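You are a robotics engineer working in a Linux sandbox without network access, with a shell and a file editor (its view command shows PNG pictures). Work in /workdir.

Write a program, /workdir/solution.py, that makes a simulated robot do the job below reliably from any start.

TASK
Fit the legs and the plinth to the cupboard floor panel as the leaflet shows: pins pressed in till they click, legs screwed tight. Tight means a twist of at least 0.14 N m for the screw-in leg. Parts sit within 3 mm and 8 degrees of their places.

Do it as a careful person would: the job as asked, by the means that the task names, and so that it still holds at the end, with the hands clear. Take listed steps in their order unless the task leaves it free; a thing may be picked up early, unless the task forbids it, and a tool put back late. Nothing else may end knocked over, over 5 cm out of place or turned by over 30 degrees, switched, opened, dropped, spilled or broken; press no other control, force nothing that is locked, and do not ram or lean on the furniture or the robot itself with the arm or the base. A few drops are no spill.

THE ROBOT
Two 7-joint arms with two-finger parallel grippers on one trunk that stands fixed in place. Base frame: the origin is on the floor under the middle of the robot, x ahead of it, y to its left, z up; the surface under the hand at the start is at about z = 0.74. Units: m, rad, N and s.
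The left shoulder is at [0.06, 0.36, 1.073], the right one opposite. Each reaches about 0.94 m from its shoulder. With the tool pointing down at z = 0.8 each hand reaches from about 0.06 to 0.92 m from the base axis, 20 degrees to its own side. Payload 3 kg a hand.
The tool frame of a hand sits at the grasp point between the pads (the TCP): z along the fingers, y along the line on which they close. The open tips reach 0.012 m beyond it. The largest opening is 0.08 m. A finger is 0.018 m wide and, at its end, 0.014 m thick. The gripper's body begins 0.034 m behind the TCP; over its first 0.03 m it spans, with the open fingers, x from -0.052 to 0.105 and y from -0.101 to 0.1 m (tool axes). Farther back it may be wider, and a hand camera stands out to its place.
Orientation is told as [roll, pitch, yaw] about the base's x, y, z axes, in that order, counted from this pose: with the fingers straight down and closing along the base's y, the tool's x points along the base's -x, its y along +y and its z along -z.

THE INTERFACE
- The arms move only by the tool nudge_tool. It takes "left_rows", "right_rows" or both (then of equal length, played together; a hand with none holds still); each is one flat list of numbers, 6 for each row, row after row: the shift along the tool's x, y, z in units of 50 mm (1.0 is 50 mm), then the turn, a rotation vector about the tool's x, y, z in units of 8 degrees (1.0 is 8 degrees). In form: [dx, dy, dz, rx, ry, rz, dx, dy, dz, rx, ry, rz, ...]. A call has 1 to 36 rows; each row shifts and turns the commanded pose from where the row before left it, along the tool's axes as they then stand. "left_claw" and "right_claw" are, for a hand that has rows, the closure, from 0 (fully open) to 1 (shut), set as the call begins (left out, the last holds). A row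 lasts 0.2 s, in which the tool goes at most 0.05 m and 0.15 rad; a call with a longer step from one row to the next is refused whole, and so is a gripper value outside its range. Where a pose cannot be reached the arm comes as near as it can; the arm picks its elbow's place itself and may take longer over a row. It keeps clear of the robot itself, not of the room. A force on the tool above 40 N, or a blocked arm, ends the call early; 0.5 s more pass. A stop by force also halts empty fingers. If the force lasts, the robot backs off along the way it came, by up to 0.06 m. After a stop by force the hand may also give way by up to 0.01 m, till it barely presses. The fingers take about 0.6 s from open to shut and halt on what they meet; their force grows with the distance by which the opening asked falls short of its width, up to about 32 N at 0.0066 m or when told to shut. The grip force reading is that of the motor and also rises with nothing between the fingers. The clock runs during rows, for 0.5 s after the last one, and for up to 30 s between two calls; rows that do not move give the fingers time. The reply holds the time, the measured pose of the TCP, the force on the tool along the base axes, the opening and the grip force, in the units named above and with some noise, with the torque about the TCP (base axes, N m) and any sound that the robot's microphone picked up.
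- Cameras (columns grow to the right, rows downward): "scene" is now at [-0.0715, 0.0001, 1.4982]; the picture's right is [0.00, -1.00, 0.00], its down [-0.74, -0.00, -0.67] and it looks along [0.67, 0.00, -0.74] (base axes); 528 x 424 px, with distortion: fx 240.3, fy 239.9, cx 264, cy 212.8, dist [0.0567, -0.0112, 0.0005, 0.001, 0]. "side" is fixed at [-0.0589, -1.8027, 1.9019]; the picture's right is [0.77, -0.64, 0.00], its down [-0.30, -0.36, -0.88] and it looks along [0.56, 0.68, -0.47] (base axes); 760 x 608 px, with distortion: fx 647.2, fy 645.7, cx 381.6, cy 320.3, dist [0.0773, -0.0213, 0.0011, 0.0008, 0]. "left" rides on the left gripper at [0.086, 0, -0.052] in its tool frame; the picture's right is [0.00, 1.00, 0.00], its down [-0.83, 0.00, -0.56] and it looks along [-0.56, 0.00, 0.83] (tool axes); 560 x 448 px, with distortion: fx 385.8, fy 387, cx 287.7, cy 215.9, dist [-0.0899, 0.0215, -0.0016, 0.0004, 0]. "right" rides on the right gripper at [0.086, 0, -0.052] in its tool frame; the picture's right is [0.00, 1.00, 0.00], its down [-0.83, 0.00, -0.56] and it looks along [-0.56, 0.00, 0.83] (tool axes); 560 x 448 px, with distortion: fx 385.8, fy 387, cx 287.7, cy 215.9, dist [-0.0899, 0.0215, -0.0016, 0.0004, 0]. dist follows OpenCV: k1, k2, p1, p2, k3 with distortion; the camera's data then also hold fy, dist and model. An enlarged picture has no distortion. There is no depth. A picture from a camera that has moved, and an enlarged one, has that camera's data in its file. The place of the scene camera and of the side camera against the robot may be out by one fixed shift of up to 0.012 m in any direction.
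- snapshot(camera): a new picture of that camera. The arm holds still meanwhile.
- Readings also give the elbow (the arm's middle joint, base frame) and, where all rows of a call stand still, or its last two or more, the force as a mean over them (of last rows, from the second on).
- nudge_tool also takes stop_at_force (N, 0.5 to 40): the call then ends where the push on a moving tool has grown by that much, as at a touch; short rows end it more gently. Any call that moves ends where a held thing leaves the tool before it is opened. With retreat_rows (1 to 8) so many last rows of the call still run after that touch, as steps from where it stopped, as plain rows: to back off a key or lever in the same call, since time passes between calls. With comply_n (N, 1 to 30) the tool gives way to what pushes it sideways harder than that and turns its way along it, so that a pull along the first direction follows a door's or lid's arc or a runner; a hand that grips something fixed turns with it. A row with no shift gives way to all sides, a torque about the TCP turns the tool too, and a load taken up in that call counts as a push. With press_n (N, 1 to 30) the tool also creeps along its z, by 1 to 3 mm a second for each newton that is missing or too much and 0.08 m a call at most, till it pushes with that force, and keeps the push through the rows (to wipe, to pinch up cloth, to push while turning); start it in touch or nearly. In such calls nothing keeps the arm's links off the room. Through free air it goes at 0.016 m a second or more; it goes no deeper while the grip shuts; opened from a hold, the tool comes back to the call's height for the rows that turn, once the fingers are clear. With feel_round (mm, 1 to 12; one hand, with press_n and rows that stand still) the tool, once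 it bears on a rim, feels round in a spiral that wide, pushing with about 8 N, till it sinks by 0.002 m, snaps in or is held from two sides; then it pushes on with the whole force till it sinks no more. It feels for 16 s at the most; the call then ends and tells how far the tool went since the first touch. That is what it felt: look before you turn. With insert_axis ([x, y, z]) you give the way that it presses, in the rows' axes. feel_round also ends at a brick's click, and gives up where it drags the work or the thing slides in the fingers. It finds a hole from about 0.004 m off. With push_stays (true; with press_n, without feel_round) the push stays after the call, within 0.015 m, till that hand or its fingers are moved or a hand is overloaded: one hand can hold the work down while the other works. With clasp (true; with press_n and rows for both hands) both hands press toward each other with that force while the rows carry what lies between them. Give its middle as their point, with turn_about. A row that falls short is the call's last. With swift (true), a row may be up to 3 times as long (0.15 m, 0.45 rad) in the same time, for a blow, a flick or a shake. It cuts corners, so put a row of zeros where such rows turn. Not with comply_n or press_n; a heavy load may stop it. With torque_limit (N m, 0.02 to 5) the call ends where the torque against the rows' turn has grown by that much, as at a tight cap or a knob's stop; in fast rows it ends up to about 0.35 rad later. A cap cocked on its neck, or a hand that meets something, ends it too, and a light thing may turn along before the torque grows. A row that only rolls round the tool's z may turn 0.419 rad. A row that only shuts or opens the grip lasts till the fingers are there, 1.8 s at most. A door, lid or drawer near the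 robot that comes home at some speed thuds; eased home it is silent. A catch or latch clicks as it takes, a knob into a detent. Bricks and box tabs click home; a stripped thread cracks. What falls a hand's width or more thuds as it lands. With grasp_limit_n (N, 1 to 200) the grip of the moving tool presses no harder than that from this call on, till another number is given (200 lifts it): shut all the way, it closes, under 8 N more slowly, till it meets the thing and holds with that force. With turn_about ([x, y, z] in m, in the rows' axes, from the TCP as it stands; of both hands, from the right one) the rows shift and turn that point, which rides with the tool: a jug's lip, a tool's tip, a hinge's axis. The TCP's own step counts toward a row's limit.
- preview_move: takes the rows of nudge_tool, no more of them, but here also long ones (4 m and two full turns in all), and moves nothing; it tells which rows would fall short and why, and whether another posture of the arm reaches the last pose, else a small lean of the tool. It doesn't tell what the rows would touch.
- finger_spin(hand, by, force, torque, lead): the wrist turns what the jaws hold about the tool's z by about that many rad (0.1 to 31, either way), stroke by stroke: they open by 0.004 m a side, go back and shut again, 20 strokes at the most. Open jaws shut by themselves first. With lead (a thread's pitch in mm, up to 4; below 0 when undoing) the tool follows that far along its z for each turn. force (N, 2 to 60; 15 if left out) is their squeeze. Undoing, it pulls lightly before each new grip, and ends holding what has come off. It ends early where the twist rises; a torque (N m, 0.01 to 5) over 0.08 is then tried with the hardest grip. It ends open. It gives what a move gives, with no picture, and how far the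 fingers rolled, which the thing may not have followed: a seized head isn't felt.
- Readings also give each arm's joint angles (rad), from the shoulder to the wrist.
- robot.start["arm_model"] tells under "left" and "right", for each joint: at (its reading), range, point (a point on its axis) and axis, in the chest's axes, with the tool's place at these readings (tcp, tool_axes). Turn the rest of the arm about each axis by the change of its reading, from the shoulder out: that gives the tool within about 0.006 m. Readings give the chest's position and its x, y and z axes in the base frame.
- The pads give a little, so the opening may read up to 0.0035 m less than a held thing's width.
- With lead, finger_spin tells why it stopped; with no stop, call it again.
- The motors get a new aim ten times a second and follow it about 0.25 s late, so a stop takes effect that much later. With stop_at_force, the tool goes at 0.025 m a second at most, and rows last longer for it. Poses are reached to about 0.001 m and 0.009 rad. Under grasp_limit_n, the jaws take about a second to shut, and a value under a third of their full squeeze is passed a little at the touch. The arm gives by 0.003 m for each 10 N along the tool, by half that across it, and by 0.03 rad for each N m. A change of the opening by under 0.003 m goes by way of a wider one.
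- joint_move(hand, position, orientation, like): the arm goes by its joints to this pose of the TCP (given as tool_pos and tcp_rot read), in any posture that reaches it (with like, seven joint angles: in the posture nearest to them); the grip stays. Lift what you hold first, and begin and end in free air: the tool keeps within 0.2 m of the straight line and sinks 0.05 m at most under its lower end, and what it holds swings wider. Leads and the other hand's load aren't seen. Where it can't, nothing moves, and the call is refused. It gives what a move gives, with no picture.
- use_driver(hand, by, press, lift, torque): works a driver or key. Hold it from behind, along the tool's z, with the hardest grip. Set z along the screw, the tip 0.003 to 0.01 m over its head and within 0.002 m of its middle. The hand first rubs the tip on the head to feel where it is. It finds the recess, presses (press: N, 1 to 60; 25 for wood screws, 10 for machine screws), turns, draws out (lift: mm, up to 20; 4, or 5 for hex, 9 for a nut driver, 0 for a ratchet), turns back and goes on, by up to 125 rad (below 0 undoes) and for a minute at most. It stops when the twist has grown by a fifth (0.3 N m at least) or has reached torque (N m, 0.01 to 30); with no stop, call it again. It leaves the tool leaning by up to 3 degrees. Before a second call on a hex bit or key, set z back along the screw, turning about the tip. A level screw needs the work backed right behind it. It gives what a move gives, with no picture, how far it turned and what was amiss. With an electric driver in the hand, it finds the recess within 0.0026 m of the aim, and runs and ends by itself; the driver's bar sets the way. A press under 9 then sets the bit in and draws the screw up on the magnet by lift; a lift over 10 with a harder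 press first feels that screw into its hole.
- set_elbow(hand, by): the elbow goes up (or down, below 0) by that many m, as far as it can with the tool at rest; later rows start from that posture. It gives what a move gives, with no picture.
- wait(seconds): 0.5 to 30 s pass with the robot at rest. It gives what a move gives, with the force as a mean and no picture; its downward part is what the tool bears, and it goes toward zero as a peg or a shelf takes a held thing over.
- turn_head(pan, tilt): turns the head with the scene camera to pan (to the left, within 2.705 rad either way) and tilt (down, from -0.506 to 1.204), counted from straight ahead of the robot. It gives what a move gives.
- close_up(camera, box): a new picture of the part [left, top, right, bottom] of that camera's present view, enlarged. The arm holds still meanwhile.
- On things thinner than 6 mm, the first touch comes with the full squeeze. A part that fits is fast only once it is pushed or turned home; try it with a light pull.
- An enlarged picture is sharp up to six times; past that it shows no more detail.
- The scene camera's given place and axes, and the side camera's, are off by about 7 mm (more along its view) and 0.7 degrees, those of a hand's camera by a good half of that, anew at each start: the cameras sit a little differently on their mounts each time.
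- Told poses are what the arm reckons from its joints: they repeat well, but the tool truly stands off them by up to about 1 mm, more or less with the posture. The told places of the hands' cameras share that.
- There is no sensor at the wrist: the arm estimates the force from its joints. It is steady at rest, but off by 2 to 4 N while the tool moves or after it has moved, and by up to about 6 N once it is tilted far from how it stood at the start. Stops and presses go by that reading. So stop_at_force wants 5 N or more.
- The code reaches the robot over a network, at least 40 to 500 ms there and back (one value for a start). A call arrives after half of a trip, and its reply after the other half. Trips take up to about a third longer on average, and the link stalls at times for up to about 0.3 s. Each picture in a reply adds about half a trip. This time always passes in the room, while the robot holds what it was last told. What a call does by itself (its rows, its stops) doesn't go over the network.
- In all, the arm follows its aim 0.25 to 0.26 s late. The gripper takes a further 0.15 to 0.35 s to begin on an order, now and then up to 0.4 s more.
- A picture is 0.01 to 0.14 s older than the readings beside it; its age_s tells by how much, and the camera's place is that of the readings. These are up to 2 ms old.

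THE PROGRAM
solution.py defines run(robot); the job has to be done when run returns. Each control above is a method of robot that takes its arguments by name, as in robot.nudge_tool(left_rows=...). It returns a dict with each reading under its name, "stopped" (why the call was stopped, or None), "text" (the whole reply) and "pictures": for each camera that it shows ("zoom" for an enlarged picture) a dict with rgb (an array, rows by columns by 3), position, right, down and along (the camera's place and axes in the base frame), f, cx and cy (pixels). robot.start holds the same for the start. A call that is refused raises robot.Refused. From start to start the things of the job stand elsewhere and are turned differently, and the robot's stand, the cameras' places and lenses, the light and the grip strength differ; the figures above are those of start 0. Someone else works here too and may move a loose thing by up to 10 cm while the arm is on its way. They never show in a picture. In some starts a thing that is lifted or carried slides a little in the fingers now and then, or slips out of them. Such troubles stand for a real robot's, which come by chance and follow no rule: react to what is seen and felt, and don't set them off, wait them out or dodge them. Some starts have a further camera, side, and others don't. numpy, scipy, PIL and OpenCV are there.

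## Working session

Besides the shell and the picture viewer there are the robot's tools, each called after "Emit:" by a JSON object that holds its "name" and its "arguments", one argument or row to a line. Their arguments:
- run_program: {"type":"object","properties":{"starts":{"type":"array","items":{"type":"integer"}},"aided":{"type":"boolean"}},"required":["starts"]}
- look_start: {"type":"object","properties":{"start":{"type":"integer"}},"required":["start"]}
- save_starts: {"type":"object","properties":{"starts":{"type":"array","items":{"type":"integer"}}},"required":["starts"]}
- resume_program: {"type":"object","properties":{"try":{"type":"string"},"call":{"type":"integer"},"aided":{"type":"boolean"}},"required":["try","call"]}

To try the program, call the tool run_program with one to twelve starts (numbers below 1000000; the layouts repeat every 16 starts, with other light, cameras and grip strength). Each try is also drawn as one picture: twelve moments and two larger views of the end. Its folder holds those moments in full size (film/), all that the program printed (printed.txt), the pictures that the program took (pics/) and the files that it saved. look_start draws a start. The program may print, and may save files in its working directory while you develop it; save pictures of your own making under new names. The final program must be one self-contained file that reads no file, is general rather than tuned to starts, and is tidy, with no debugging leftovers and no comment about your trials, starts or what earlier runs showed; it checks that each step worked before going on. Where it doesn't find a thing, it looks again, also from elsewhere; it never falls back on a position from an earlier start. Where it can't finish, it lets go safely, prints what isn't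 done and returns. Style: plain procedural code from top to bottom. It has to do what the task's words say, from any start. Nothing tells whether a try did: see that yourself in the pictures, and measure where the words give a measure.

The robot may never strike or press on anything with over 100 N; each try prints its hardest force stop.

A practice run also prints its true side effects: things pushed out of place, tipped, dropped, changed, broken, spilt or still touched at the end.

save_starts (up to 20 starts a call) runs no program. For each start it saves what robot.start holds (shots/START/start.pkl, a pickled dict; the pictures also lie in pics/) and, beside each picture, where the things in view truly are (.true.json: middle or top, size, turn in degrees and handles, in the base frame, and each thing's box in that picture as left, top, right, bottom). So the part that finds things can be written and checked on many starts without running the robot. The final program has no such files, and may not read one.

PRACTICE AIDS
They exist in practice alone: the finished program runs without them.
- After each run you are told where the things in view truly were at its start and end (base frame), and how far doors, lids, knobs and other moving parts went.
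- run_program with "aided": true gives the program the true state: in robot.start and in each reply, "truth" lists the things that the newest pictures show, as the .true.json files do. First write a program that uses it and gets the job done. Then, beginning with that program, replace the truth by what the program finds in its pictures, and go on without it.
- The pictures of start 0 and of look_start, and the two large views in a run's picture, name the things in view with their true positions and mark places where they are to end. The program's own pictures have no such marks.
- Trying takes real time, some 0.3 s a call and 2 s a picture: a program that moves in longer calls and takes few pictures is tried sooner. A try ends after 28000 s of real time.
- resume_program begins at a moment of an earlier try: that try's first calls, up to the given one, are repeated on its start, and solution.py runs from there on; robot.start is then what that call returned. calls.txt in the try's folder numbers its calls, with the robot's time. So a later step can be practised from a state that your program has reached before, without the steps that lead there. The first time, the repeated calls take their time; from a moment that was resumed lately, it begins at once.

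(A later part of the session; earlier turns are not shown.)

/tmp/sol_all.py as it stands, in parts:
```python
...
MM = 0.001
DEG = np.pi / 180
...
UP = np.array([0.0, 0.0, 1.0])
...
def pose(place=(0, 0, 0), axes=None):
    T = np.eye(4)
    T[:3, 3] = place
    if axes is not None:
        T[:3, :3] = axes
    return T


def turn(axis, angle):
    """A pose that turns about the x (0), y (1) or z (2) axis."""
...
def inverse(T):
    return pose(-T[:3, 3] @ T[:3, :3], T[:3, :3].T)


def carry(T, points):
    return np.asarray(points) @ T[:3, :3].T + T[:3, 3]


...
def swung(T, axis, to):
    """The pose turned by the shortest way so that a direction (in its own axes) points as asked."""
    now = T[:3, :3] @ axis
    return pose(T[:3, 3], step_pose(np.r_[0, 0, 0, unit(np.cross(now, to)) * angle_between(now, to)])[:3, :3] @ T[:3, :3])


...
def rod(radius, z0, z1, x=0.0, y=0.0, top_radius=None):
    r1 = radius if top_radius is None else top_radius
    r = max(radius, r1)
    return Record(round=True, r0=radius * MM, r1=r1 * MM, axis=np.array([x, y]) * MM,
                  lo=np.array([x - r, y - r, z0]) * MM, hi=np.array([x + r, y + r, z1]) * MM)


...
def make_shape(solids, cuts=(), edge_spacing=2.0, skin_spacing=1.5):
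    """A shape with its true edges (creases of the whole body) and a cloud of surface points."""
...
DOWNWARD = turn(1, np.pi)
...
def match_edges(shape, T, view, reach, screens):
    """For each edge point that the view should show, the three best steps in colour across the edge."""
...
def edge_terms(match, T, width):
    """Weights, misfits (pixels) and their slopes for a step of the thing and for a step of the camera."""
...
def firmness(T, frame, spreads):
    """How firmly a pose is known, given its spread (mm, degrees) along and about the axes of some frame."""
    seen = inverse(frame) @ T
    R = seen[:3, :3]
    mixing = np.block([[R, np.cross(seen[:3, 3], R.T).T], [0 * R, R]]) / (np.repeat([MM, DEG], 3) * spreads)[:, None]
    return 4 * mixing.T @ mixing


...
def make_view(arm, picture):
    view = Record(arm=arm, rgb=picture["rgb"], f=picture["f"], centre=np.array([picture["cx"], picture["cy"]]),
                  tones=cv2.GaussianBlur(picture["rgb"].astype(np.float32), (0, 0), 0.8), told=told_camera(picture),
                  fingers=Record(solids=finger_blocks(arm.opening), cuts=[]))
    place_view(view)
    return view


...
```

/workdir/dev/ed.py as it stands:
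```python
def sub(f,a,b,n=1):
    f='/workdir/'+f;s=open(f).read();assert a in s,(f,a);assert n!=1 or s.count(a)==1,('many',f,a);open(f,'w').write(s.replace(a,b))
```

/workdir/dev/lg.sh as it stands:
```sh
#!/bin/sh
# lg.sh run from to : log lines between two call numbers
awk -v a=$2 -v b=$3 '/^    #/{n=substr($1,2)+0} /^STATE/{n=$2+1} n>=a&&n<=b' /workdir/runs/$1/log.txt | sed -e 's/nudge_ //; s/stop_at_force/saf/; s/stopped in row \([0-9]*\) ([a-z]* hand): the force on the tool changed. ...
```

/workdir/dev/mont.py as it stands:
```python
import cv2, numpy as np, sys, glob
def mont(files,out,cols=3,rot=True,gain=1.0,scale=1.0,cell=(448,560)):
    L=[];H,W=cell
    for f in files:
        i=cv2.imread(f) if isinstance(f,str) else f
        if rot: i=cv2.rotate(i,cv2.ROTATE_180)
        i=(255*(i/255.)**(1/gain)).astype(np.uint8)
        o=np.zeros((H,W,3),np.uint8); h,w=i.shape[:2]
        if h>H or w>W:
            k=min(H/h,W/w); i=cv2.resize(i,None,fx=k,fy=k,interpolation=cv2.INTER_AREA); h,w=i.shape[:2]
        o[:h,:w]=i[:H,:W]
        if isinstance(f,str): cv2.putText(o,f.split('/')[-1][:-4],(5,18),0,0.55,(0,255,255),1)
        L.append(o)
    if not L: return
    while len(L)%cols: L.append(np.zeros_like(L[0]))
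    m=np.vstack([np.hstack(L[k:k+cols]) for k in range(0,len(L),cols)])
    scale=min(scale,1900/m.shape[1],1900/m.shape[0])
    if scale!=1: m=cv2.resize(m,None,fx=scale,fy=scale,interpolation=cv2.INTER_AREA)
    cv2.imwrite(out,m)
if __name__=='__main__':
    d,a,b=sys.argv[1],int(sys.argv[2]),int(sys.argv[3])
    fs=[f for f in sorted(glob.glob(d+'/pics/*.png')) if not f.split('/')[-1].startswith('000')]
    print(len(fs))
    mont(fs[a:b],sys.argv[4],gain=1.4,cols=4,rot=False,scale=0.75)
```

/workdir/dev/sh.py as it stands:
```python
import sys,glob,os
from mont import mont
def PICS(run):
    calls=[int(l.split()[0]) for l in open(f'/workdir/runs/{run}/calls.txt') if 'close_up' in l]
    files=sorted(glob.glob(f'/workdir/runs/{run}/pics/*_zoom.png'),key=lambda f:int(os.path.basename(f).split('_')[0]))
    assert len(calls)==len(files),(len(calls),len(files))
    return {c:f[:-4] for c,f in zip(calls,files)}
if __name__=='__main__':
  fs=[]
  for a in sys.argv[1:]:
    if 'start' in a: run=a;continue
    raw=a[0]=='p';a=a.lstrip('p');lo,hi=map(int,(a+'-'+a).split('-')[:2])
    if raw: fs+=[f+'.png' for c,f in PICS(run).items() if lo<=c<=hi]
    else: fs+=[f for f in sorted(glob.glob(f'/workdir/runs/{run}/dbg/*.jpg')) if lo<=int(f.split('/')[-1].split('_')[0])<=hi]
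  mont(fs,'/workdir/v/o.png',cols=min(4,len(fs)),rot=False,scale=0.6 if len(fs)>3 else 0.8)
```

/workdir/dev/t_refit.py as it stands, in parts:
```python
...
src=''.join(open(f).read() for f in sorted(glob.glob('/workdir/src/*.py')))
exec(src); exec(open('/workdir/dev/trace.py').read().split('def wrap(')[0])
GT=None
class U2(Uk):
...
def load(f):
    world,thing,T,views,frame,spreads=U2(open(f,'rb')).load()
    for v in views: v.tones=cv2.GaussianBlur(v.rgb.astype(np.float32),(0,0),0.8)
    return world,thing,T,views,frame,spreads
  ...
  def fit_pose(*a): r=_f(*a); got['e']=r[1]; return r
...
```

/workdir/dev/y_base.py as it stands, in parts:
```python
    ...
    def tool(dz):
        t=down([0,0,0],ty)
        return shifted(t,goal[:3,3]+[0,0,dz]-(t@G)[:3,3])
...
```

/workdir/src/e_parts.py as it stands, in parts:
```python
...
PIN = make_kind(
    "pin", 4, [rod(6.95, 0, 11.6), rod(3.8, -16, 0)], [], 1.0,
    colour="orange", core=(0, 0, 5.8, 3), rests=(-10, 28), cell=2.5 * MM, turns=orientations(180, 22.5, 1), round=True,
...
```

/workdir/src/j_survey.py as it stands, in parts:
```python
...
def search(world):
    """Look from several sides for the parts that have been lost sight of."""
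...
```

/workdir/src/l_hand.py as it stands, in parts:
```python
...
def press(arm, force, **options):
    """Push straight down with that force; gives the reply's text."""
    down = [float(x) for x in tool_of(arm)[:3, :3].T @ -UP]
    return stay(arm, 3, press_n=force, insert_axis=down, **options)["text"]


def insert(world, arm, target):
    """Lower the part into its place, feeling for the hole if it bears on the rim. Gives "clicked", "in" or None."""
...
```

```bash
cd /workdir; dev/lg.sh 019_start18 188 224 200 | grep -v refit | sed 's/insert_axis//; s/the right tool went since the first touch/went/; s/the left tool went since the first touch/went/'
```

```text
#188 407s r rows=1 claw=1.0 (177.6,-305.6,14.2 t0.5 y160.3) F [ 1. -0.7 -0.1] o12.5 stops so far: 1, the hardest at 40 N
#189 409s r rows=4 saf=16 (177.9,-305.6,46.0 t0.5 y160.3) F [-0.4 -0.1 -1. ] o12.5 stops so far: 1, the hardest at 40 N
#190 410s r rows=4 (178.3,-305.7,76.2 t0.5 y160.3) F [ 0.9 -0.6 -0.6] o12.5 stops so far: 1, the hardest at 40 N
 grip [-1.5 0.7 16.4] axis [ 2.1 0.3 -100. ]
#192 414s r rows=12 (23.1,-105.9,48.7 t1.3 y-179.8) F [-0.2 -1.2 0.4] o12.5 stops so far: 1, the hardest at 40 N
 grip [-1.5 0.8 16.4] axis [ 3.1 0.4 -100. ]
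SEATED True socket [ 0.6 -0.1 0.5 -0.2 -0.4 -0.6]
 lineup mouth (23.9,-104.6,4.3 t0.0 y19.4) seat (23.9,-104.9,4.3 t0.0 y19.4)
#195 416s r rows=2 (22.9,-105.7,42.0 t1.8 y179.7) F [ 1.3 -0.7 -0.3] o12.5 stops so far: 1, the hardest at 40 N
#196 418s r rows=9 saf=7 (23.0,-104.6,36.9 t1.9 y179.7) F [-0.3 0.1 -0.6] o12.5 stops so far: 1, the hardest at 40 N | STOP row 6
#197 435s r rows=3 press_n=14 feel_round=2.5 (25.7,-105.7,34.1 t1.9 y-179.3) F [-1. 1.8 6. ] o12.9 went: [0.0021, -0.0003, -0.0023] | stops so far: 1, the hardest 
 held at (26.6,-104.8,17.7 t0.4 y20.4)
#198 436s r rows=1 (25.1,-106.7,34.2 t1.8 y179.7) F [1.1 0.9 1.3] o12.9 stops so far: 1, the hardest at 40 N
 grip [-0.8 0.7 14.4] axis [-11.3 0.6 -99.4]
#200 437s r rows=2 saf=20 (24.8,-107.4,41.4 t2.0 y179.7) F [ 0.6 -1.5 -2.9] o12.9 stops so far: 1, the hardest at 40 N
INSERT None
#201 439s r rows=6 (24.4,-107.4,41.0 t6.4 y-179.5) F [-0.4 -1.4 0.1] o12.9 stops so far: 1, the hardest at 40 N
#202 441s r rows=6 (21.9,-106.3,46.5 t6.6 y-179.4) F [ 0.5 -0.3 -0.4] o12.9 stops so far: 1, the hardest at 40 N
 grip [-0.3 0.7 15.3] axis [-11.7 0.7 -99.3]
SEATED True socket [ 0.8 0.7 0.2 -0.2 -0.5 2. ]
 lineup mouth (23.7,-107.0,4.3 t0.0 y22.0) seat (23.7,-105.7,4.3 t0.0 y22.0)
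#205 443s r rows=2 (21.5,-108.3,40.2 t6.6 y-177.2) F [ 0. -0.7 -1.2] o12.9 stops so far: 1, the hardest at 40 N
#206 444s r rows=9 saf=7 (22.2,-107.6,35.9 t6.6 y-177.2) F [-0.6 -1.1 0.7] o12.9 stops so far: 1, the hardest at 40 N | STOP row 5
#207 462s r rows=3 press_n=14 feel_round=2.5 (23.6,-107.5,33.8 t6.9 y-177.9) F [0.6 0.6 6.2] o12.9 went: [0.0016, -0.0008, -0.0018] | stops so far: 1, the hardest 
 held at (25.7,-106.6,18.6 t0.3 y21.5)
#208 463s r rows=1 (23.1,-109.2,34.0 t7.2 y-177.8) F [2.5 0.7 2.2] o12.9 stops so far: 1, the hardest at 40 N
 grip [ 0.1 0.8 14.3] axis [-13.1 0.5 -99.1]
#210 464s r rows=2 saf=20 (23.0,-110.3,40.6 t7.0 y-177.4) F [ 0.4 -0.4 -1.3] o12.9 stops so far: 1, the hardest at 40 N
INSERT None
#211 465s r rows=4 (23.0,-108.2,40.5 t7.6 y-179.3) F [ 0.1 -1.2 -1.6] o12.9 stops so far: 1, the hardest at 40 N
#212 467s r rows=4 (23.7,-105.8,46.7 t7.4 y-179.6) F [ 1. -1.6 -1.4] o12.9 stops so far: 1, the hardest at 40 N
 grip [ 0.3 0.7 13.8] axis [-26.3 0. -96.5]
SEATED True socket [ 0.7 0.4 0.2 -0.2 -0.6 5. ]
 lineup mouth (23.9,-108.7,4.3 t0.0 y25.0) seat (23.8,-105.4,4.3 t0.0 y25.0)
#215 469s r rows=4 (20.9,-109.3,38.8 t15.2 y-173.1) F [ 1.7 -0.7 -1.4] o12.9 stops so far: 1, the hardest at 40 N
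#216 470s r rows=9 saf=7 (20.8,-109.4,33.8 t15.2 y-173.1) F [ 0.8 -1.5 -0.3] o12.9 stops so far: 1, the hardest at 40 N | STOP row 3
#217 475s r rows=3 press_n=14 feel_round=2.5 (24.2,-110.0,28.9 t15.7 y-173.1) F [ 0.7 -1.1 0.7] o12.9 went: [0.003, -0.001, -0.0052] | stops so far: 1, the hardest
 held at (27.5,-108.9,15.5 t0.4 y25.1)
#218 481s r rows=3 press_n=14 feel_round=2.5 (22.1,-105.9,21.8 t16.1 y-173.1) F [ 0. -2.1 0.2] o12.9 went: [-0.0023, 0.0043, -0.0066] | stops so far: 1, the hardes
 held at (25.5,-104.6,8.5 t0.9 y25.2)
#219 482s r rows=3 press_n=26 (22.5,-105.9,19.2 t16.3 y-173.2) F [ 0.8 -1.2 0.3] o12.9 stops so far: 2, the hardest at 40 N | stopped in row 3 (right hand): the force on the tool passed its limit at 4
 held at (26.0,-104.6,5.9 t1.0 y25.0)
 grip [ 0.3 0.7 13.8] axis [-26.3 0. -96.5]
INSERT in
#221 484s r rows=2 claw=0.74 (22.5,-105.9,19.4 t16.3 y-173.2) F [ 0.5 -1.4 -0.9] o21.1 stops so far: 2, the hardest at 40 N
#222 486s r rows=6 (10.1,-107.7,61.9 t16.3 y-173.2) F [ 1. -0.6 -2.2] o21.1 stops so far: 2, the hardest at 40 N
#223 488s r rows=6 claw=1.0 (21.7,-105.5,36.7 t16.3 y-173.2) F [-0.5 -0.7 -0.7] o0.0 stops so far: 2, the hardest at 40 N
#224 489s r rows=3 press_n=30 (21.3,-104.6,30.2 t16.6 y-173.3) F [-6.4 -6.9 22.7] o0.0 heard: snap | stops so far: 2, the hardest at 40 N
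CRASH Traceback (most recent call last):
 File "solution.py", line 1967, in run
 if 'arm_model' in robot.start and robot.start['time'] < 0.5: _run(STATE.robot)
 ~~~~^^^^^^^^^^^^^
 File "solution.py", line 1879, in run
 assemble(world)
 ~~~~~~~~^^^^^^^
 File "solution.py", line 1850, in assemble
 if not advance(world, *due[0]):
 ~~~~~~~^^^^^^^^^^^^^^^^
 File "solution.py", line 1929, in g
 r = f(*a, **k)
 File "solution.py", line 1822, in advance
 fit(world, arm, route)
 ~~~^^^^^^^^^^^^^^^^^^^
 File "solution.py", line 1779, in fit
 thing.fitted = press_home(arm, target)
 ~~~~~~~~~~^^^^^^^^^^^^^
 File "solution.py", line 1741, in press_home
 heard = press(arm, 30) + press(arm, 30)
 ~~~~~^^^^^^^^^
 File "solution.py", line 1930, in g
 if after: after(r, *a, **k)
 ~~~~~^^^^^^^^^^^^
 File "solution.py", line 1959, in <lambda>
 wrap('press', None, lambda r, arm, *a, **k: say(' held at', P(arm.held.pose)))
 ^^^^^^^^^^^^^
AttributeError: 'NoneType' object has no attribute 'pose'

END real 514 cpu 77 calls 224
```

```bash
cd /workdir; cat > dev/t_pins.py <<'E'
import re,glob,sys,numpy as np
kind=sys.argv[1]
for f in sorted(sum([glob.glob(f'/workdir/runs/{r}*/log.txt') for r in sys.argv[2:]],[])):
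    L=open(f).read().split('\n');cur=None
    for i,l in enumerate(L):
        if l.startswith('ROUTE'): cur=l.split()[1];first=True
        if l.startswith('  grip'): grip=re.sub(' +',' ',l[7:])
        if l.startswith('  lineup') and cur==kind and first:
            first=False;m=[float(x) for x in re.findall(r'-?\d+\.\d',l)];j=i+1;feel=0;stop=None;held=None
            while not L[j].startswith(('INSERT','SETBACK')):
                p=re.search(r'(\w) nudge.*\((\S+),(\S+),(\S+) t(\S+) y(\S+)\)',L[j])
                if p:
                    v=np.array([float(x) for x in p.groups()[1:]]);hand=p.group(1)
                    if 'stop_at_force=7' in L[j]: stop=v;before=prev
                    if 'press_n' in L[j]: end=v
                    prev=v
                feel+='feel_round' in L[j]
                if 'held at' in L[j]: held=[float(x) for x in re.findall(r'-?\d+\.\d',L[j])]
                j+=1
            if stop is None or held is None: continue
            a=np.radians(stop[4]);R=np.array([[np.cos(a),np.sin(a)],[-np.sin(a),np.cos(a)]])
            print(f.split('/')[3][-2:],hand,'t%2.0f'%stop[3],'yaw%5.0f'%stop[4],'drop %4.1f'%(before[2]-stop[2]),'feel',feel,L[j][7:12],'end-aim(tool xy)',(R@(np.array(held[:2])-m[:2])).round(1),'z',held[2],'drift',(R@(stop[:2]-before[:2])).round(1),grip)
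E
python dev/t_pins.py pin 018 019
```

```text
16 l t17 yaw -178 drop 14.0 feel 1 click end-aim(tool xy) [-1.   0.6] z 3.9 drift [-0.6  0.3] [-2.9 -0.7 18.1] axis [ 29.5 1.4 -95.5]
24 r t 2 yaw -180 drop 12.4 feel 1 click end-aim(tool xy) [-1.5  0.5] z 4.0 drift [-0.3  0.1] [-1.1 -0.2 16.3] axis [ 3.4 0.1 -99.9]
24 r t 1 yaw  -11 drop  4.3 feel 1 click end-aim(tool xy) [-1.4  0.4] z 4.5 drift [-0.1  0.3] [-0.4 -0.2 15.7] axis [ 1.2 0.3 -100. ]
24 r t 3 yaw  180 drop 12.0 feel 1 click end-aim(tool xy) [-1.1  0.5] z 3.3 drift [-0.4  0.2] [-0.9 -0. 16.3] axis [ 4.1 -0.2 -99.9]
24 r t30 yaw -170 drop 16.5 feel 0 click end-aim(tool xy) [-1.3 -0.2] z 4.8 drift [-0.3  0.5] [-3.2 -0.1 19.4] axis [ 50.8 0.4 -86.1]
16 l t17 yaw -179 drop  4.0 feel 1 None end-aim(tool xy) [2.  1.8] z 19.6 drift [0.  0.1] [-2.8 -0.6 18.4] axis [ 29.2 1. -95.6]
16 r t 2 yaw  179 drop 10.5 feel 1 click end-aim(tool xy) [-1.7 -0.2] z 3.7 drift [-0.3 -0.5] [-0.3 0.9 16.1] axis [ 3.5 -0.2 -99.9]
16 r t 2 yaw  -10 drop  4.4 feel 1 click end-aim(tool xy) [-1.8 -1.1] z 4.5 drift [-0.2  0.2] [-1. 1. 16.4] axis [ 2.6 -0.3 -100. ]
16 l t 1 yaw  -10 drop  4.2 feel 1 click end-aim(tool xy) [-0.2  1.1] z 4.5 drift [ 1.2 -0.1] [ 0.3 -0.5 16.1] axis [ 0.9 0.4 -100. ]
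17 r t 2 yaw -180 drop 15.3 feel 1 click end-aim(tool xy) [-2.2 -1. ] z 3.5 drift [-0.5 -0.3] [-1. 0.8 16.1] axis [ 3.3 0.8 -99.9]
17 r t 2 yaw  -14 drop  4.7 feel 2 click end-aim(tool xy) [-3.2  1.5] z 4.3 drift [0.4 0. ] [-1.3 0.8 18.3] axis [ 3.4 0.7 -99.9]
17 r t 2 yaw -179 drop 14.8 feel 1 click end-aim(tool xy) [-1.8 -0.9] z 3.1 drift [-0.9 -0.1] [-2.2 0.9 16.1] axis [ 3.2 0.4 -99.9]
17 l t30 yaw -157 drop 15.4 feel 1 click end-aim(tool xy) [-0.3  0.9] z 4.5 drift [-0.5  0.4] [-3.6 -0.2 18.7] axis [ 51. 1.5 -86. ]
18 r t 2 yaw  180 drop  5.1 feel 1 None end-aim(tool xy) [-2.7  0.2] z 17.7 drift [-0.1 -1.1] [-1.5 0.8 16.4] axis [ 3.1 0.4 -100. ]
19 r t 2 yaw -179 drop  4.7 feel 1 click end-aim(tool xy) [-1.9 -1.1] z 4.6 drift [-0.2  0.3] [-0.6 -0. 16.2] axis [ 3.2 0. -99.9]
19 r t 2 yaw  -10 drop 11.1 feel 1 click end-aim(tool xy) [0.9 0.4] z 3.8 drift [-0.4  0.2] [ 0.2 0.1 19.8] axis [ 3. -0.3 -100. ]
20 r t16 yaw -178 drop 10.6 feel 1 click end-aim(tool xy) [-1.   0.6] z 5.2 drift [-0.8 -0.2] [-2.7 0.7 18.2] axis [ 28. 1.1 -96. ]
20 r t30 yaw -168 drop 11.9 feel 1 click end-aim(tool xy) [-1.8 -0.6] z 4.9 drift [-0.1 -0.2] [-4.3 0.7 18.6] axis [ 50.6 0.8 -86.3]
20 r t16 yaw  171 drop 15.3 feel 1 click end-aim(tool xy) [-1.3 -1. ] z 5.1 drift [-0.3 -0. ] [-1.6 0.8 18.2] axis [ 27.1 0.7 -96.2]
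20 l t 2 yaw  -10 drop  5.3 feel 1 click end-aim(tool xy) [-0.5  0.7] z 4.4 drift [ 0.1 -0.4] [-0.1 -0.1 16.3] axis [ 2.9 -0. -100. ]
21 r t 2 yaw  -11 drop  5.8 feel 2 click end-aim(tool xy) [0.3 1.1] z 4.0 drift [0.8 0.7] [-0.9 -0.1 16.2] axis [ -3.1 -0. -100. ]
21 r t 2 yaw -178 drop 16.0 feel 0 click end-aim(tool xy) [-1.3 -0.8] z 4.8 drift [-1.3 -1.2] [-0.6 0. 16. ] axis [ 4. 0. -99.9]
21 r t 3 yaw  -10 drop 10.8 feel 1 click end-aim(tool xy) [1.8 0.9] z 4.7 drift [-1.   0.6] [-1.3 0.1 15.2] axis [ 4.2 -0.2 -99.9]
21 l t 1 yaw -180 drop  4.3 feel 2 click end-aim(tool xy) [-0.1  0.8] z 6.2 drift [-0.6 -0.4] [ 0.5 -0.9 16.4] axis [ 1.2 0.7 -100. ]
22 r t 2 yaw  179 drop 12.0 feel 1 click end-aim(tool xy) [-1.3 -0.5] z 3.1 drift [-0.9 -0.3] [-0.2 -0.3 16.9] axis [ 2.8 0.6 -100. ]
22 l t16 yaw  180 drop 12.4 feel 1 click end-aim(tool xy) [-2.4 -0.8] z 4.5 drift [-0.4 -0.5] [-2.9 -0.1 17.5] axis [ 28. 0. -96.]
22 l t 3 yaw  -10 drop  4.4 feel 1 click end-aim(tool xy) [-1.8  0.6] z 5.4 drift [-0.3  0. ] [-0.6 -0.2 17. ] axis [ 4.1 0.1 -99.9]
22 l t17 yaw  -10 drop  4.5 feel 1 click end-aim(tool xy) [-1.7  0.7] z 4.8 drift [0.3 0.2] [-3.2 -0.1 17.4] axis [ 28.9 0. -95.7]
23 r t 2 yaw  179 drop 11.7 feel 1 click end-aim(tool xy) [-1.6 -0.7] z 4.9 drift [-0.9 -0.5] [-0.3 -0.4 16.5] axis [ 3.4 0.2 -99.9]
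23 r t 0 yaw  180 drop 11.7 feel 1 click end-aim(tool xy) [-1.8 -0.4] z 4.7 drift [-0.9  0.1] [-0.5 -0.3 15.6] axis [ 0.8 -0.1 -100. ]
23 r t16 yaw -171 drop 11.8 feel 1 click end-aim(tool xy) [-2.3 -0.4] z 5.8 drift [0.1 0.5] [ 2.5 -0.4 19.1] axis [-27.9 0.5 -96. ]
23 r t16 yaw -160 drop 15.1 feel 1 click end-aim(tool xy) [-1.   0.6] z 4.2 drift [-1.1  0.1] [-2.7 -0.4 19. ] axis [ 27.7 0.3 -96.1]
```

```bash
cd /workdir; python - <<'E'
import json,glob
d=json.load(open(glob.glob('shots/0/pics/*right*.true.json')[0]))
L=d if isinstance(d,list) else d.get('things',d)
for t in L:
    if 'pin' in str(t.get('name')) : print(t);break
E
cd dev; python - <<'E'
import glob,re
from mont import mont
fs=[]
for r,lo,hi in (('019_start18',193,193),('019_start19',160,170),('019_start23',165,175)):
    fs+=[f for f in sorted(glob.glob(f'/workdir/runs/{r}/dbg/*pin0.jpg')) if lo<=int(f.split('/')[-1][:3])<=hi][-1:]
print(fs);mont(fs,'/workdir/v/o.png',cols=3,rot=False,scale=0.9)
E
```

```text
{'name': 'orange locking pin', 'centre': [0.713, -0.109, 0.747], 'size': [0.014, 0.014, 0.028], 'yaw': -94.0, 'tilt': 91, 'foot_top_z': [0.739, 0.755], 'box': [390, 189, 404, 212]}
['/workdir/runs/019_start18/dbg/193_pin0.jpg', '/workdir/runs/019_start19/dbg/164_pin0.jpg', '/workdir/runs/019_start23/dbg/170_pin0.jpg']
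```

View /workdir/v/o.png

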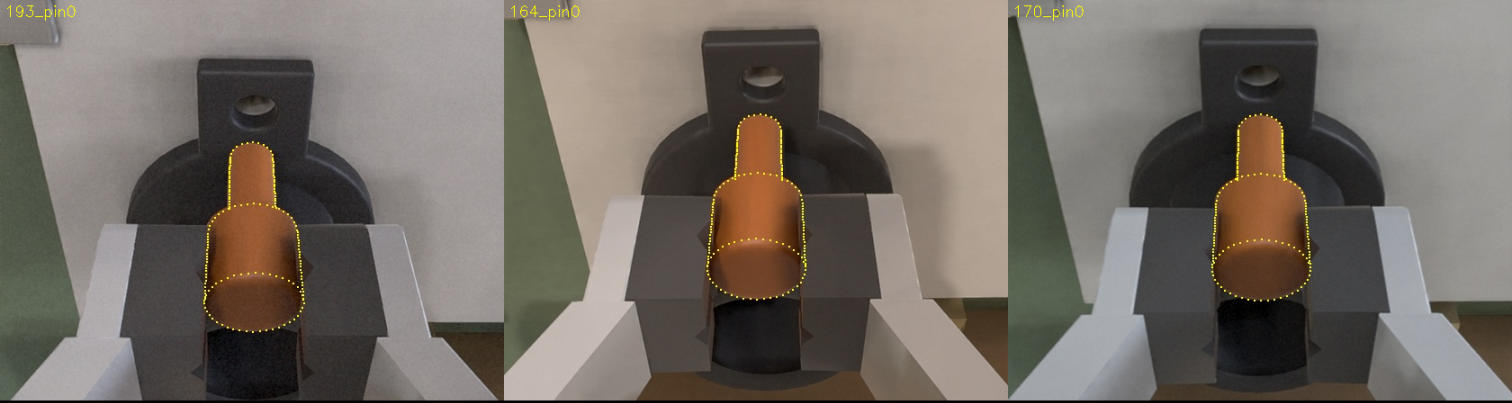

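```bash
cd /workdir/dev; export OMP_NUM_THREADS=1 OPENBLAS_NUM_THREADS=1; cat > t_pinfit.py <<'E'
import sys;sys.path.insert(0,'/workdir/dev')
from t_refit import *
import json,re
from sh import PICS
def cases(kind,runs):
    out=[]
    for f in sorted(sum([glob.glob(f'/workdir/runs/{r}*/log.txt') for r in runs],[])):
        run=f.split('/')[3];pics=PICS(run);world=None
        for l in open(f):
            if l.startswith('STATE') and world is None: world=U2(open(f'/workdir/runs/{run}/dbg/state{int(l.split()[1]):03d}.pkl','rb')).load()
            if l.startswith('ROUTE'): cur=l.split()[1];first='HAND' not in l;mis=int(re.search(r'mis(\d+)',l).group(1)) if 'mis' in l else 0
            m=re.match(r'    #(\d+) \d+s (\w).* o(\d+\.\d)',l)
            if m: n,h,o=int(m.group(1)),m.group(2),float(m.group(3))
            if l.startswith('  grip'): gr=[float(x) for x in re.findall(r'-?\d+\.\d*',l)]
            if l.startswith('  lineup') and cur==kind and first:
                first=False;arm=world.arms[h=='r'];arm.opening=o*MM;vs=[]
                for k in (1,2):
                    if n+k in pics:
                        p=json.load(open(pics[n+k]+'.json'));p['rgb']=cv2.imread(pics[n+k]+'.png')[...,::-1].copy();vs.append(make_view(arm,p))
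                grip=swung(pose(np.array(gr[:3])*MM)@DOWNWARD,UP,np.array(gr[3:]))
                out.append(Record(run=run[-2:],hand=h,mis=mis,views=vs,grip=grip,opening=o))
    return out
if __name__=='__main__':
    C=cases('pin',['018','019']);print([(c.mis,c.opening) for c in C])
    def test(name,solids,verbose=False):
        sh=make_shape(solids,[],1.0,5);R=[]
        for c in C:
            v=c.views[0];T=v.tool@c.grip
            T,e=fit_pose(sh,T,[v],(1.5,1,0.7,0.7,0.5),[],firmness(T,v.tool,(5,3,5,0.5,10,5)));G=inverse(v.tool)@T
            ang=np.degrees(np.arctan2(G[0,2],-G[2,2]));nom=15*round(ang/15);tip=carry(G,[0,0,-0.016])/MM
            m=match_edges(sh,T,v,0.7*MM,[]);t=edge_terms(m,T,0.4*MM);rms=np.sqrt((t.weight*t.misfit**2).sum()/t.weight.sum())*m.pixel/MM
            R.append([c.mis,*G[:3,3]/MM,ang-nom,tip[0],e,rms])
        R=np.array(R);a=R[R[:,0]<5];b=R[R[:,0]>5]
        print(name,'| x %.2f±%.2f z %.2f tilt %.2f±%.2f tipx %.2f±%.2f e %.3f rms %.3f | tilted: tilt %.2f e %.3f'%(a[:,1].mean(),a[:,1].std(),np.median(a[:,3]),a[:,4].mean(),a[:,4].std(),a[:,5].mean(),a[:,5].std(),a[:,6].mean(),a[:,7].mean(),b[:,4].mean(),b[:,6].mean()),flush=True)
    def pin(R,H,r,L,c,t): return [rod(R,0,H-c),rod(r,-L+t,0)]+([rod(R,H-c,H,top_radius=R-c)] if c else [])+([rod(r-t,-L,-L+t,top_radius=r)] if t else [])
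    for p in eval(sys.argv[1]): test(p,pin(*p))
E
python t_pinfit.py "[(6.95,11.6,3.8,16,0,0),(7,12,3.8,16,0.6,0),(6.9,12,3.8,16,0.6,0),(7,11.5,3.8,16,0.6,0),(7,12,3.7,16,0.6,0),(7,12,3.8,16,0.6,0.6),(7,12,3.8,15.5,0.6,0),(7,12,3.8,16.5,0.6,0),(7,12,3.8,16,1,0),(6.95,11.2,3.8,16,0,0),(6.95,11.6,3.7,16,0,0)]"
```

```text
[(14, 12.5), (0, 12.4), (0, 12.5), (0, 12.8), (29, 12.4), (14, 12.2), (0, 12.5), (0, 12.2), (0, 12.8), (0, 12.5), (0, 12.8), (29, 12.2), (0, 12.5), (0, 12.3), (0, 12.5), (14, 12.2), (29, 11.5), (14, 12.1), (0, 12.7), (0, 12.4), (0, 12.7), (0, 12.4), (14, 12.4), (0, 12.0), (14, 12.0), (0, 12.6), (0, 12.6), (14, 12.4), (14, 11.6)]
(6.95, 11.6, 3.8, 16, 0, 0) | x -0.56±1.29 z 15.86 tilt 2.65±2.30 tipx -1.30±0.85 e 0.823 rms 0.121 | tilted: tilt 1.77 e 0.807
(7, 12, 3.8, 16, 0.6, 0) | x -0.87±1.24 z 15.91 tilt 1.62±2.21 tipx -1.32±0.81 e 0.777 rms 0.139 | tilted: tilt 0.79 e 0.771
(6.9, 12, 3.8, 16, 0.6, 0) | x -0.39±1.29 z 15.56 tilt 2.13±2.25 tipx -0.98±0.84 e 0.776 rms 0.135 | tilted: tilt 1.24 e 0.768
(7, 11.5, 3.8, 16, 0.6, 0) | x 0.33±1.31 z 14.71 tilt 2.02±2.34 tipx -0.23±0.84 e 0.761 rms 0.137 | tilted: tilt 0.55 e 0.768
(7, 12, 3.7, 16, 0.6, 0) | x -0.62±1.21 z 15.77 tilt 1.39±2.10 tipx -1.01±0.81 e 0.780 rms 0.162 | tilted: tilt 0.54 e 0.772
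(7, 12, 3.8, 16, 0.6, 0.6) | x -0.36±1.07 z 15.66 tilt 0.62±1.98 tipx -0.53±0.70 e 0.806 rms 0.123 | tilted: tilt 0.25 e 0.786
(7, 12, 3.8, 15.5, 0.6, 0) | x -0.44±1.09 z 15.71 tilt 0.74±2.05 tipx -0.65±0.72 e 0.785 rms 0.130 | tilted: tilt 0.31 e 0.773
(7, 12, 3.8, 16.5, 0.6, 0) | x -1.24±1.52 z 16.07 tilt 2.71±2.56 tipx -1.99±0.97 e 0.766 rms 0.144 | tilted: tilt 1.30 e 0.768
(7, 12, 3.8, 16, 1, 0) | x 0.84±0.80 z 14.91 tilt 3.70±0.61 tipx -0.19±0.75 e 0.759 rms 0.120 | tilted: tilt 1.33 e 0.736
(6.95, 11.2, 3.8, 16, 0, 0) | x 0.30±1.47 z 14.98 tilt 2.75±2.66 tipx -0.46±0.93 e 0.820 rms 0.102 | tilted: tilt 1.90 e 0.800
(6.95, 11.6, 3.7, 16, 0, 0) | x -0.45±1.38 z 15.73 tilt 2.05±2.34 tipx -1.02±0.91 e 0.825 rms 0.167 | tilted: tilt 1.44 e 0.809
```

```bash
cd /workdir/dev; export OMP_NUM_THREADS=1 OPENBLAS_NUM_THREADS=1; sed -i 's/    def pin(R,H,r,L,c,t): return \[rod(R,0,H-c),rod(r,-L+t,0)\]+/    def pin(R,H,r,L,c,t,b=0): return [rod(R,b,H-c),rod(r,-L+t,b)]+([rod(R-b,0,b,top_radius=R)] if b else [])+/' t_pinfit.py; (python t_pinfit.py "[(7,12,3.8,16,0.6,0.6,0.6),(7,12,3.85,16,0.6,0.6,0.6),(7,12,3.8,16,0.5,0.5,0.5),(7,12,3.85,16,0.5,0.7,0.5),(7,12,3.8,16,0.7,0.7,0.7)]" | tail -n +2) & (python t_pinfit.py "[(7,11.2,3.85,15.9,0,0),(7,11.2,3.85,15.6,0,0),(7,11.0,3.85,15.8,0,0),(7,11.2,3.8,15.6,0,0),(7,11,3.85,16.1,0,0),(7,11.2,3.9,15.8,0,0)]" | tail -n +2); wait
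```

```text
(7, 11.2, 3.85, 15.9, 0, 0) | x 0.14±1.23 z 15.23 tilt 2.72±2.26 tipx -0.61±0.82 e 0.819 rms 0.095 | tilted: tilt 1.75 e 0.800
(7, 11.2, 3.85, 15.6, 0, 0) | x 0.31±1.12 z 15.19 tilt 1.97±2.07 tipx -0.24±0.77 e 0.818 rms 0.100 | tilted: tilt 1.25 e 0.805
(7, 11.0, 3.85, 15.8, 0, 0) | x 0.76±0.97 z 14.78 tilt 2.86±2.03 tipx -0.04±0.71 e 0.818 rms 0.096 | tilted: tilt 1.60 e 0.797
(7, 11.2, 3.8, 15.6, 0, 0) | x 0.52±1.08 z 15.03 tilt 1.86±1.97 tipx -0.00±0.77 e 0.818 rms 0.107 | tilted: tilt 1.08 e 0.804
(7, 11, 3.85, 16.1, 0, 0) | x 0.61±1.02 z 14.85 tilt 3.59±2.14 tipx -0.39±0.72 e 0.816 rms 0.095 | tilted: tilt 2.06 e 0.792
(7, 11.2, 3.9, 15.8, 0, 0) | x -0.04±1.25 z 15.35 tilt 2.56±2.30 tipx -0.75±0.81 e 0.822 rms 0.094 | tilted: tilt 1.77 e 0.801
(7, 12, 3.8, 16, 0.6, 0.6, 0.6) | x 1.63±0.78 z 14.81 tilt 4.21±0.46 tipx 0.45±0.73 e 0.747 rms 0.112 | tilted: tilt 1.17 e 0.754
(7, 12, 3.85, 16, 0.6, 0.6, 0.6) | x 1.51±0.76 z 14.88 tilt 4.36±0.45 tipx 0.30±0.71 e 0.747 rms 0.111 | tilted: tilt 1.34 e 0.752
(7, 12, 3.8, 16, 0.5, 0.5, 0.5) | x 1.07±0.83 z 15.19 tilt 3.96±0.62 tipx -0.03±0.73 e 0.745 rms 0.111 | tilted: tilt 1.26 e 0.753
(7, 12, 3.85, 16, 0.5, 0.7, 0.5) | x 1.07±0.80 z 15.20 tilt 3.56±0.61 tipx 0.07±0.71 e 0.748 rms 0.111 | tilted: tilt 1.19 e 0.753
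(7, 12, 3.8, 16, 0.7, 0.7, 0.7) | x 2.15±0.75 z 14.43 tilt 4.43±0.42 tipx 0.92±0.72 e 0.744 rms 0.114 | tilted: tilt 1.24 e 0.748
```

```bash
cd /workdir/dev; export OMP_NUM_THREADS=1 OPENBLAS_NUM_THREADS=1; python - <<'E'
s=open('t_pinfit.py').read()
s=s.replace("T=v.tool@c.grip\n","T=v.tool@c.grip\n            if len(sys.argv)>2: T=v.tool@swung(c.grip,UP,turn(1,-15*DEG*round(np.degrees(np.arctan2(c.grip[0,2],-c.grip[2,2]))/15))[:3,:3]@-UP)\n")
s=s.replace("(5,3,5,0.5,10,5)","(5,3,5,0.5,float(sys.argv[2]) if len(sys.argv)>2 else 10,5)")
open('t_pinfit.py','w').write(s)
E
(python t_pinfit.py "[(7,12,3.85,16,0.6,0.8),(7,11.8,3.85,16,0.5,0.6),(7,11.8,3.85,16,0.5,0.8),(7,11.6,3.85,16,0.4,0.6),(7,11.2,3.85,16,0,0.8),(7,11.3,3.85,16,0,1.0)]" | tail -n +2) & (python t_pinfit.py "[(6.95,11.6,3.8,16,0,0),(7,11.2,3.85,15.6,0,0),(7,11.8,3.85,16,0.5,0.6),(7,11.8,3.85,16,0.5,0.8),(7,11.2,3.85,16,0,0.8),(7,11.2,3.85,15.3,0,0)]" 0.3 | tail -n +2 | sed 's/^/PRIOR /'); wait
```

```text
PRIOR (6.95, 11.6, 3.8, 16, 0, 0) | x -0.48±1.40 z 15.99 tilt 0.03±0.04 tipx -0.48±1.41 e 0.809 rms 0.164 | tilted: tilt 0.03 e 0.816
PRIOR (7, 11.2, 3.85, 15.6, 0, 0) | x -0.25±0.77 z 15.63 tilt 0.09±0.03 tipx -0.28±0.76 e 0.827 rms 0.154 | tilted: tilt 0.05 e 0.811
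PRIOR (7, 11.8, 3.85, 16, 0.5, 0.6) | x -0.50±0.62 z 15.82 tilt 0.08±0.08 tipx -0.52±0.62 e 0.811 rms 0.138 | tilted: tilt 0.03 e 0.783
PRIOR (7, 11.8, 3.85, 16, 0.5, 0.8) | x -0.08±0.62 z 15.60 tilt 0.06±0.07 tipx -0.09±0.62 e 0.809 rms 0.132 | tilted: tilt 0.01 e 0.780
PRIOR (7, 11.2, 3.85, 16, 0, 0.8) | x 0.23±0.64 z 15.35 tilt 0.08±0.03 tipx 0.20±0.63 e 0.852 rms 0.125 | tilted: tilt 0.04 e 0.822
PRIOR (7, 11.2, 3.85, 15.3, 0, 0) | x 0.21±0.72 z 15.39 tilt 0.08±0.03 tipx 0.19±0.72 e 0.831 rms 0.133 | tilted: tilt 0.03 e 0.812
(7, 12, 3.85, 16, 0.6, 0.8) | x -0.33±1.06 z 15.66 tilt 0.23±1.96 tipx -0.40±0.69 e 0.806 rms 0.120 | tilted: tilt 0.19 e 0.782
(7, 11.8, 3.85, 16, 0.5, 0.6) | x -0.33±1.03 z 15.57 tilt 0.45±1.90 tipx -0.46±0.68 e 0.809 rms 0.120 | tilted: tilt 0.11 e 0.785
(7, 11.8, 3.85, 16, 0.5, 0.8) | x -0.10±0.97 z 15.45 tilt 0.08±1.81 tipx -0.12±0.66 e 0.810 rms 0.124 | tilted: tilt -0.07 e 0.783
(7, 11.6, 3.85, 16, 0.4, 0.6) | x -0.17±1.05 z 15.37 tilt 0.26±1.92 tipx -0.25±0.69 e 0.808 rms 0.126 | tilted: tilt 0.03 e 0.782
(7, 11.2, 3.85, 16, 0, 0.8) | x 0.57±1.00 z 15.05 tilt 0.76±1.76 tipx 0.36±0.71 e 0.849 rms 0.098 | tilted: tilt 0.71 e 0.816
(7, 11.3, 3.85, 16, 0, 1.0) | x 0.40±0.98 z 15.21 tilt -0.05±1.77 tipx 0.42±0.71 e 0.856 rms 0.101 | tilted: tilt 0.43 e 0.819
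```

```bash
cd /workdir/dev; python - <<'E'
from ed import sub
sub('src/e_parts.py','[rod(6.95, 0, 11.6), rod(3.8, -16, 0)], []','[rod(7, 0, 11.5), rod(3.85, -15.1, 0), rod(2.95, -16, -15.1, top_radius=3.85)], []')
s=open('lg.sh').read().replace("| sed -e '","| sed -e 's/stops so far: [0-9]*, the hardest at [0-9]* N//; s/the [a-z]* tool went since the first touch/went/; ");open('lg.sh','w').write(s)
E
./lg.sh 019_start16 209 218 170; ./lg.sh 019_start16 226 237 170 | grep 'ROUTE\|saf\|claw=1'; echo; ./lg.sh 019_start19 214 220 260; echo; ./lg.sh 019_start23 286 292 220
```

```text
STATE 208
ROUTE pin (-126.1,-360.4,-1.7 t0.9 y-13.9) right c6.3 tool (-126.5,-363.0,16.0 t15.0 y-100.0) mis14 w13 -> (-24.5,105.0,4.3 t0.0 y-80.0) real 517 cpu 85
#209 504s l rows=15 (-242.8,390.7,289.0 t0.1 y-180.0) F [0.7 0.5 0.8] o20.5 
#210 509s r rows=16 claw=0.74 (-128.7,-374.3,129.2 t15.2 y-99.7) F [-1.1 -0.7 2.6] o20.9 
 refit pin grade 0.92 (-126.5,-360.0,-1.6 t0.1 y0.0) moved [-0.4 0.5 0.1 0.1 0.1 0. ]
#212 511s r rows=6 (-128.9,-374.3,59.5 t15.1 y-99.8) F [ 0.1 -0.4 2.8] o20.9 
 refit pin grade 0.94 (-126.5,-360.0,-1.6 t0.4 y-0.1) moved [ 0. -0. 0. 0.3 -0. -0.1]
#214 513s r rows=2 (-128.9,-374.3,59.6 t15.1 y-99.8) F [ 0.2 -0.7 2.7] o20.9 
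#215 515s r rows=4 saf=9 (-127.0,-364.2,23.3 t15.4 y-100.2) F [ 0.7 -0.8 3.2] o20.9 
#216 517s r rows=2 saf=9 (-126.6,-363.9,19.9 t15.5 y-100.2) F [-0.3 -0.3 2.9] o20.9 STOP row 2
#217 518s r rows=3 (-129.4,-374.0,59.2 t15.4 y-100.2) F [-0.5 -0.5 0.4] o20.9 
SETBACK the right hand got no hold of a pin
FORGET pin (-126.5,-360.0,-1.6 t0.4 y-0.1)
#218 520s r wait seconds=0.5 (-129.3,-373.9,59.2 t15.4 y-100.2) F [-0.5 -0.2 0.7] o20.9 
ROUTE pin (-126.2,-360.3,-1.7 t0.4 y6.5) right c6.8 tool (-125.2,-363.1,17.4 t15.0 y-70.0) mis14 w13 -> (-24.5,105.0,4.3 t0.0 y-110.0) real 549 cpu 91
#234 560s r rows=4 saf=9 (-124.2,-364.9,24.8 t15.5 y-69.9) F [-1.3 -2.2 0.6] o21.3 
#235 562s r rows=2 saf=9 (-125.5,-364.1,19.9 t15.6 y-69.9) F [-0.7 -1.2 2.8] o21.3 STOP row 2

STATE 214
ROUTE pin (-99.8,-221.4,24.6 t0.1 y58.3) right c2.1 tool (-99.8,-221.4,40.6 t0.0 y-80.0) mis0 w13 -> (24.5,105.0,4.3 t0.0 y-100.0) real 510 cpu 87
#215 498s r rows=36 claw=0.74 (-105.9,-238.8,115.9 t24.1 y-168.5) F [-0.7 -0.7 0.4] o20.3 right hand out of reach, approached as far as the arm can: row 22 (row 22: joint 5, 6, 7 at its end (1 is at the shoulder); short by 0.003 m and 0.105 rad)
#216 499s r rows=18 claw=0.74 (-106.1,-237.9,115.8 t24.1 y-168.2) F [-1.3 -1.4 0.9] o20.3 right hand out of reach, approached as far as the arm can: row 2 (row 2: joint 5, 6, 7 at its end (1 is at the shoulder); short by 0.002 m and 0.105 rad)
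#217 500s r rows=18 claw=0.74 (-106.0,-237.0,116.7 t24.1 y-168.2) F [-1.8 -0.6 2.1] o20.3 right hand out of reach, approached as far as the arm can: row 2 (row 2: joint 5, 6, 7 at its end (1 is at the shoulder); short by 0.002 m and 0.105 rad)
SETBACK the right hand doesn't reach its aim
#218 502s r wait seconds=0.5 (-106.0,-237.1,116.6 t24.1 y-168.2) F [-2.6 -0.6 1.6] o20.3 
#219 503s r wait seconds=0.5 (-106.0,-237.0,116.6 t24.1 y-168.2) F [-2.8 -0.6 1.9] o20.3 
#220 504s r rows=5 (-109.0,-243.1,129.5 t24.3 y-168.2) F [-1.3 0.4 2.2] o20.3 right hand out of reach, approached as far as the arm can: row 2 (row 2: joint 5, 6, 7 at its end (1 is at the shoulder); short by 0.016 m and 0.017 rad)

STATE 285
ROUTE clip (113.5,246.0,-17.2 t0.2 y34.5) left c0.5 tool (113.5,246.0,-0.6 t0.0 y-135.5) mis0 w47 -> (-61.5,105.0,4.4 t0.0 y0.0) real 601 cpu 106
#286 600s r rows=14 (-242.2,-399.2,291.9 t0.3 y-180.0) F [0.6 0.4 0.2] o19.3 
#287 604s l rows=14 claw=0.32 (113.5,245.1,113.5 t0.3 y-135.4) F [-1.6 -3. -1.5] o54.8 
 refit clip grade 0.96 (113.4,245.6,-17.1 t0.0 y34.9) moved [-0.1 -0.4 0.1 -0. 0. 0.4]
#289 605s l rows=6 (114.1,246.0,61.1 t0.3 y-135.4) F [-2.1 -0.9 1. ] o54.8 | stopped in row 5 (left hand): the force on the tool passed its limit at 40 N (the readings are from after the stop); the commanded pose is now 
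SETBACK the left hand was stopped on its way: stopped in row 5 (left hand): the force on the tool passed its limit at 40 N (the readings are from after the stop); the commanded pose is now the measured one
#290 606s r wait seconds=0.5 (-242.2,-399.0,292.0 t0.3 y-180.0) F [-0.3 -0.1 -0.2] o19.3 
#291 608s l rows=5 (114.9,245.5,105.8 t0.3 y-135.5) F [-3.1 0.8 -1.6] o54.8 
#292 609s r wait seconds=0.5 (-242.1,-398.9,292.0 t0.3 y-180.0) F [-0.5 0. 0. ] o19.3 
```

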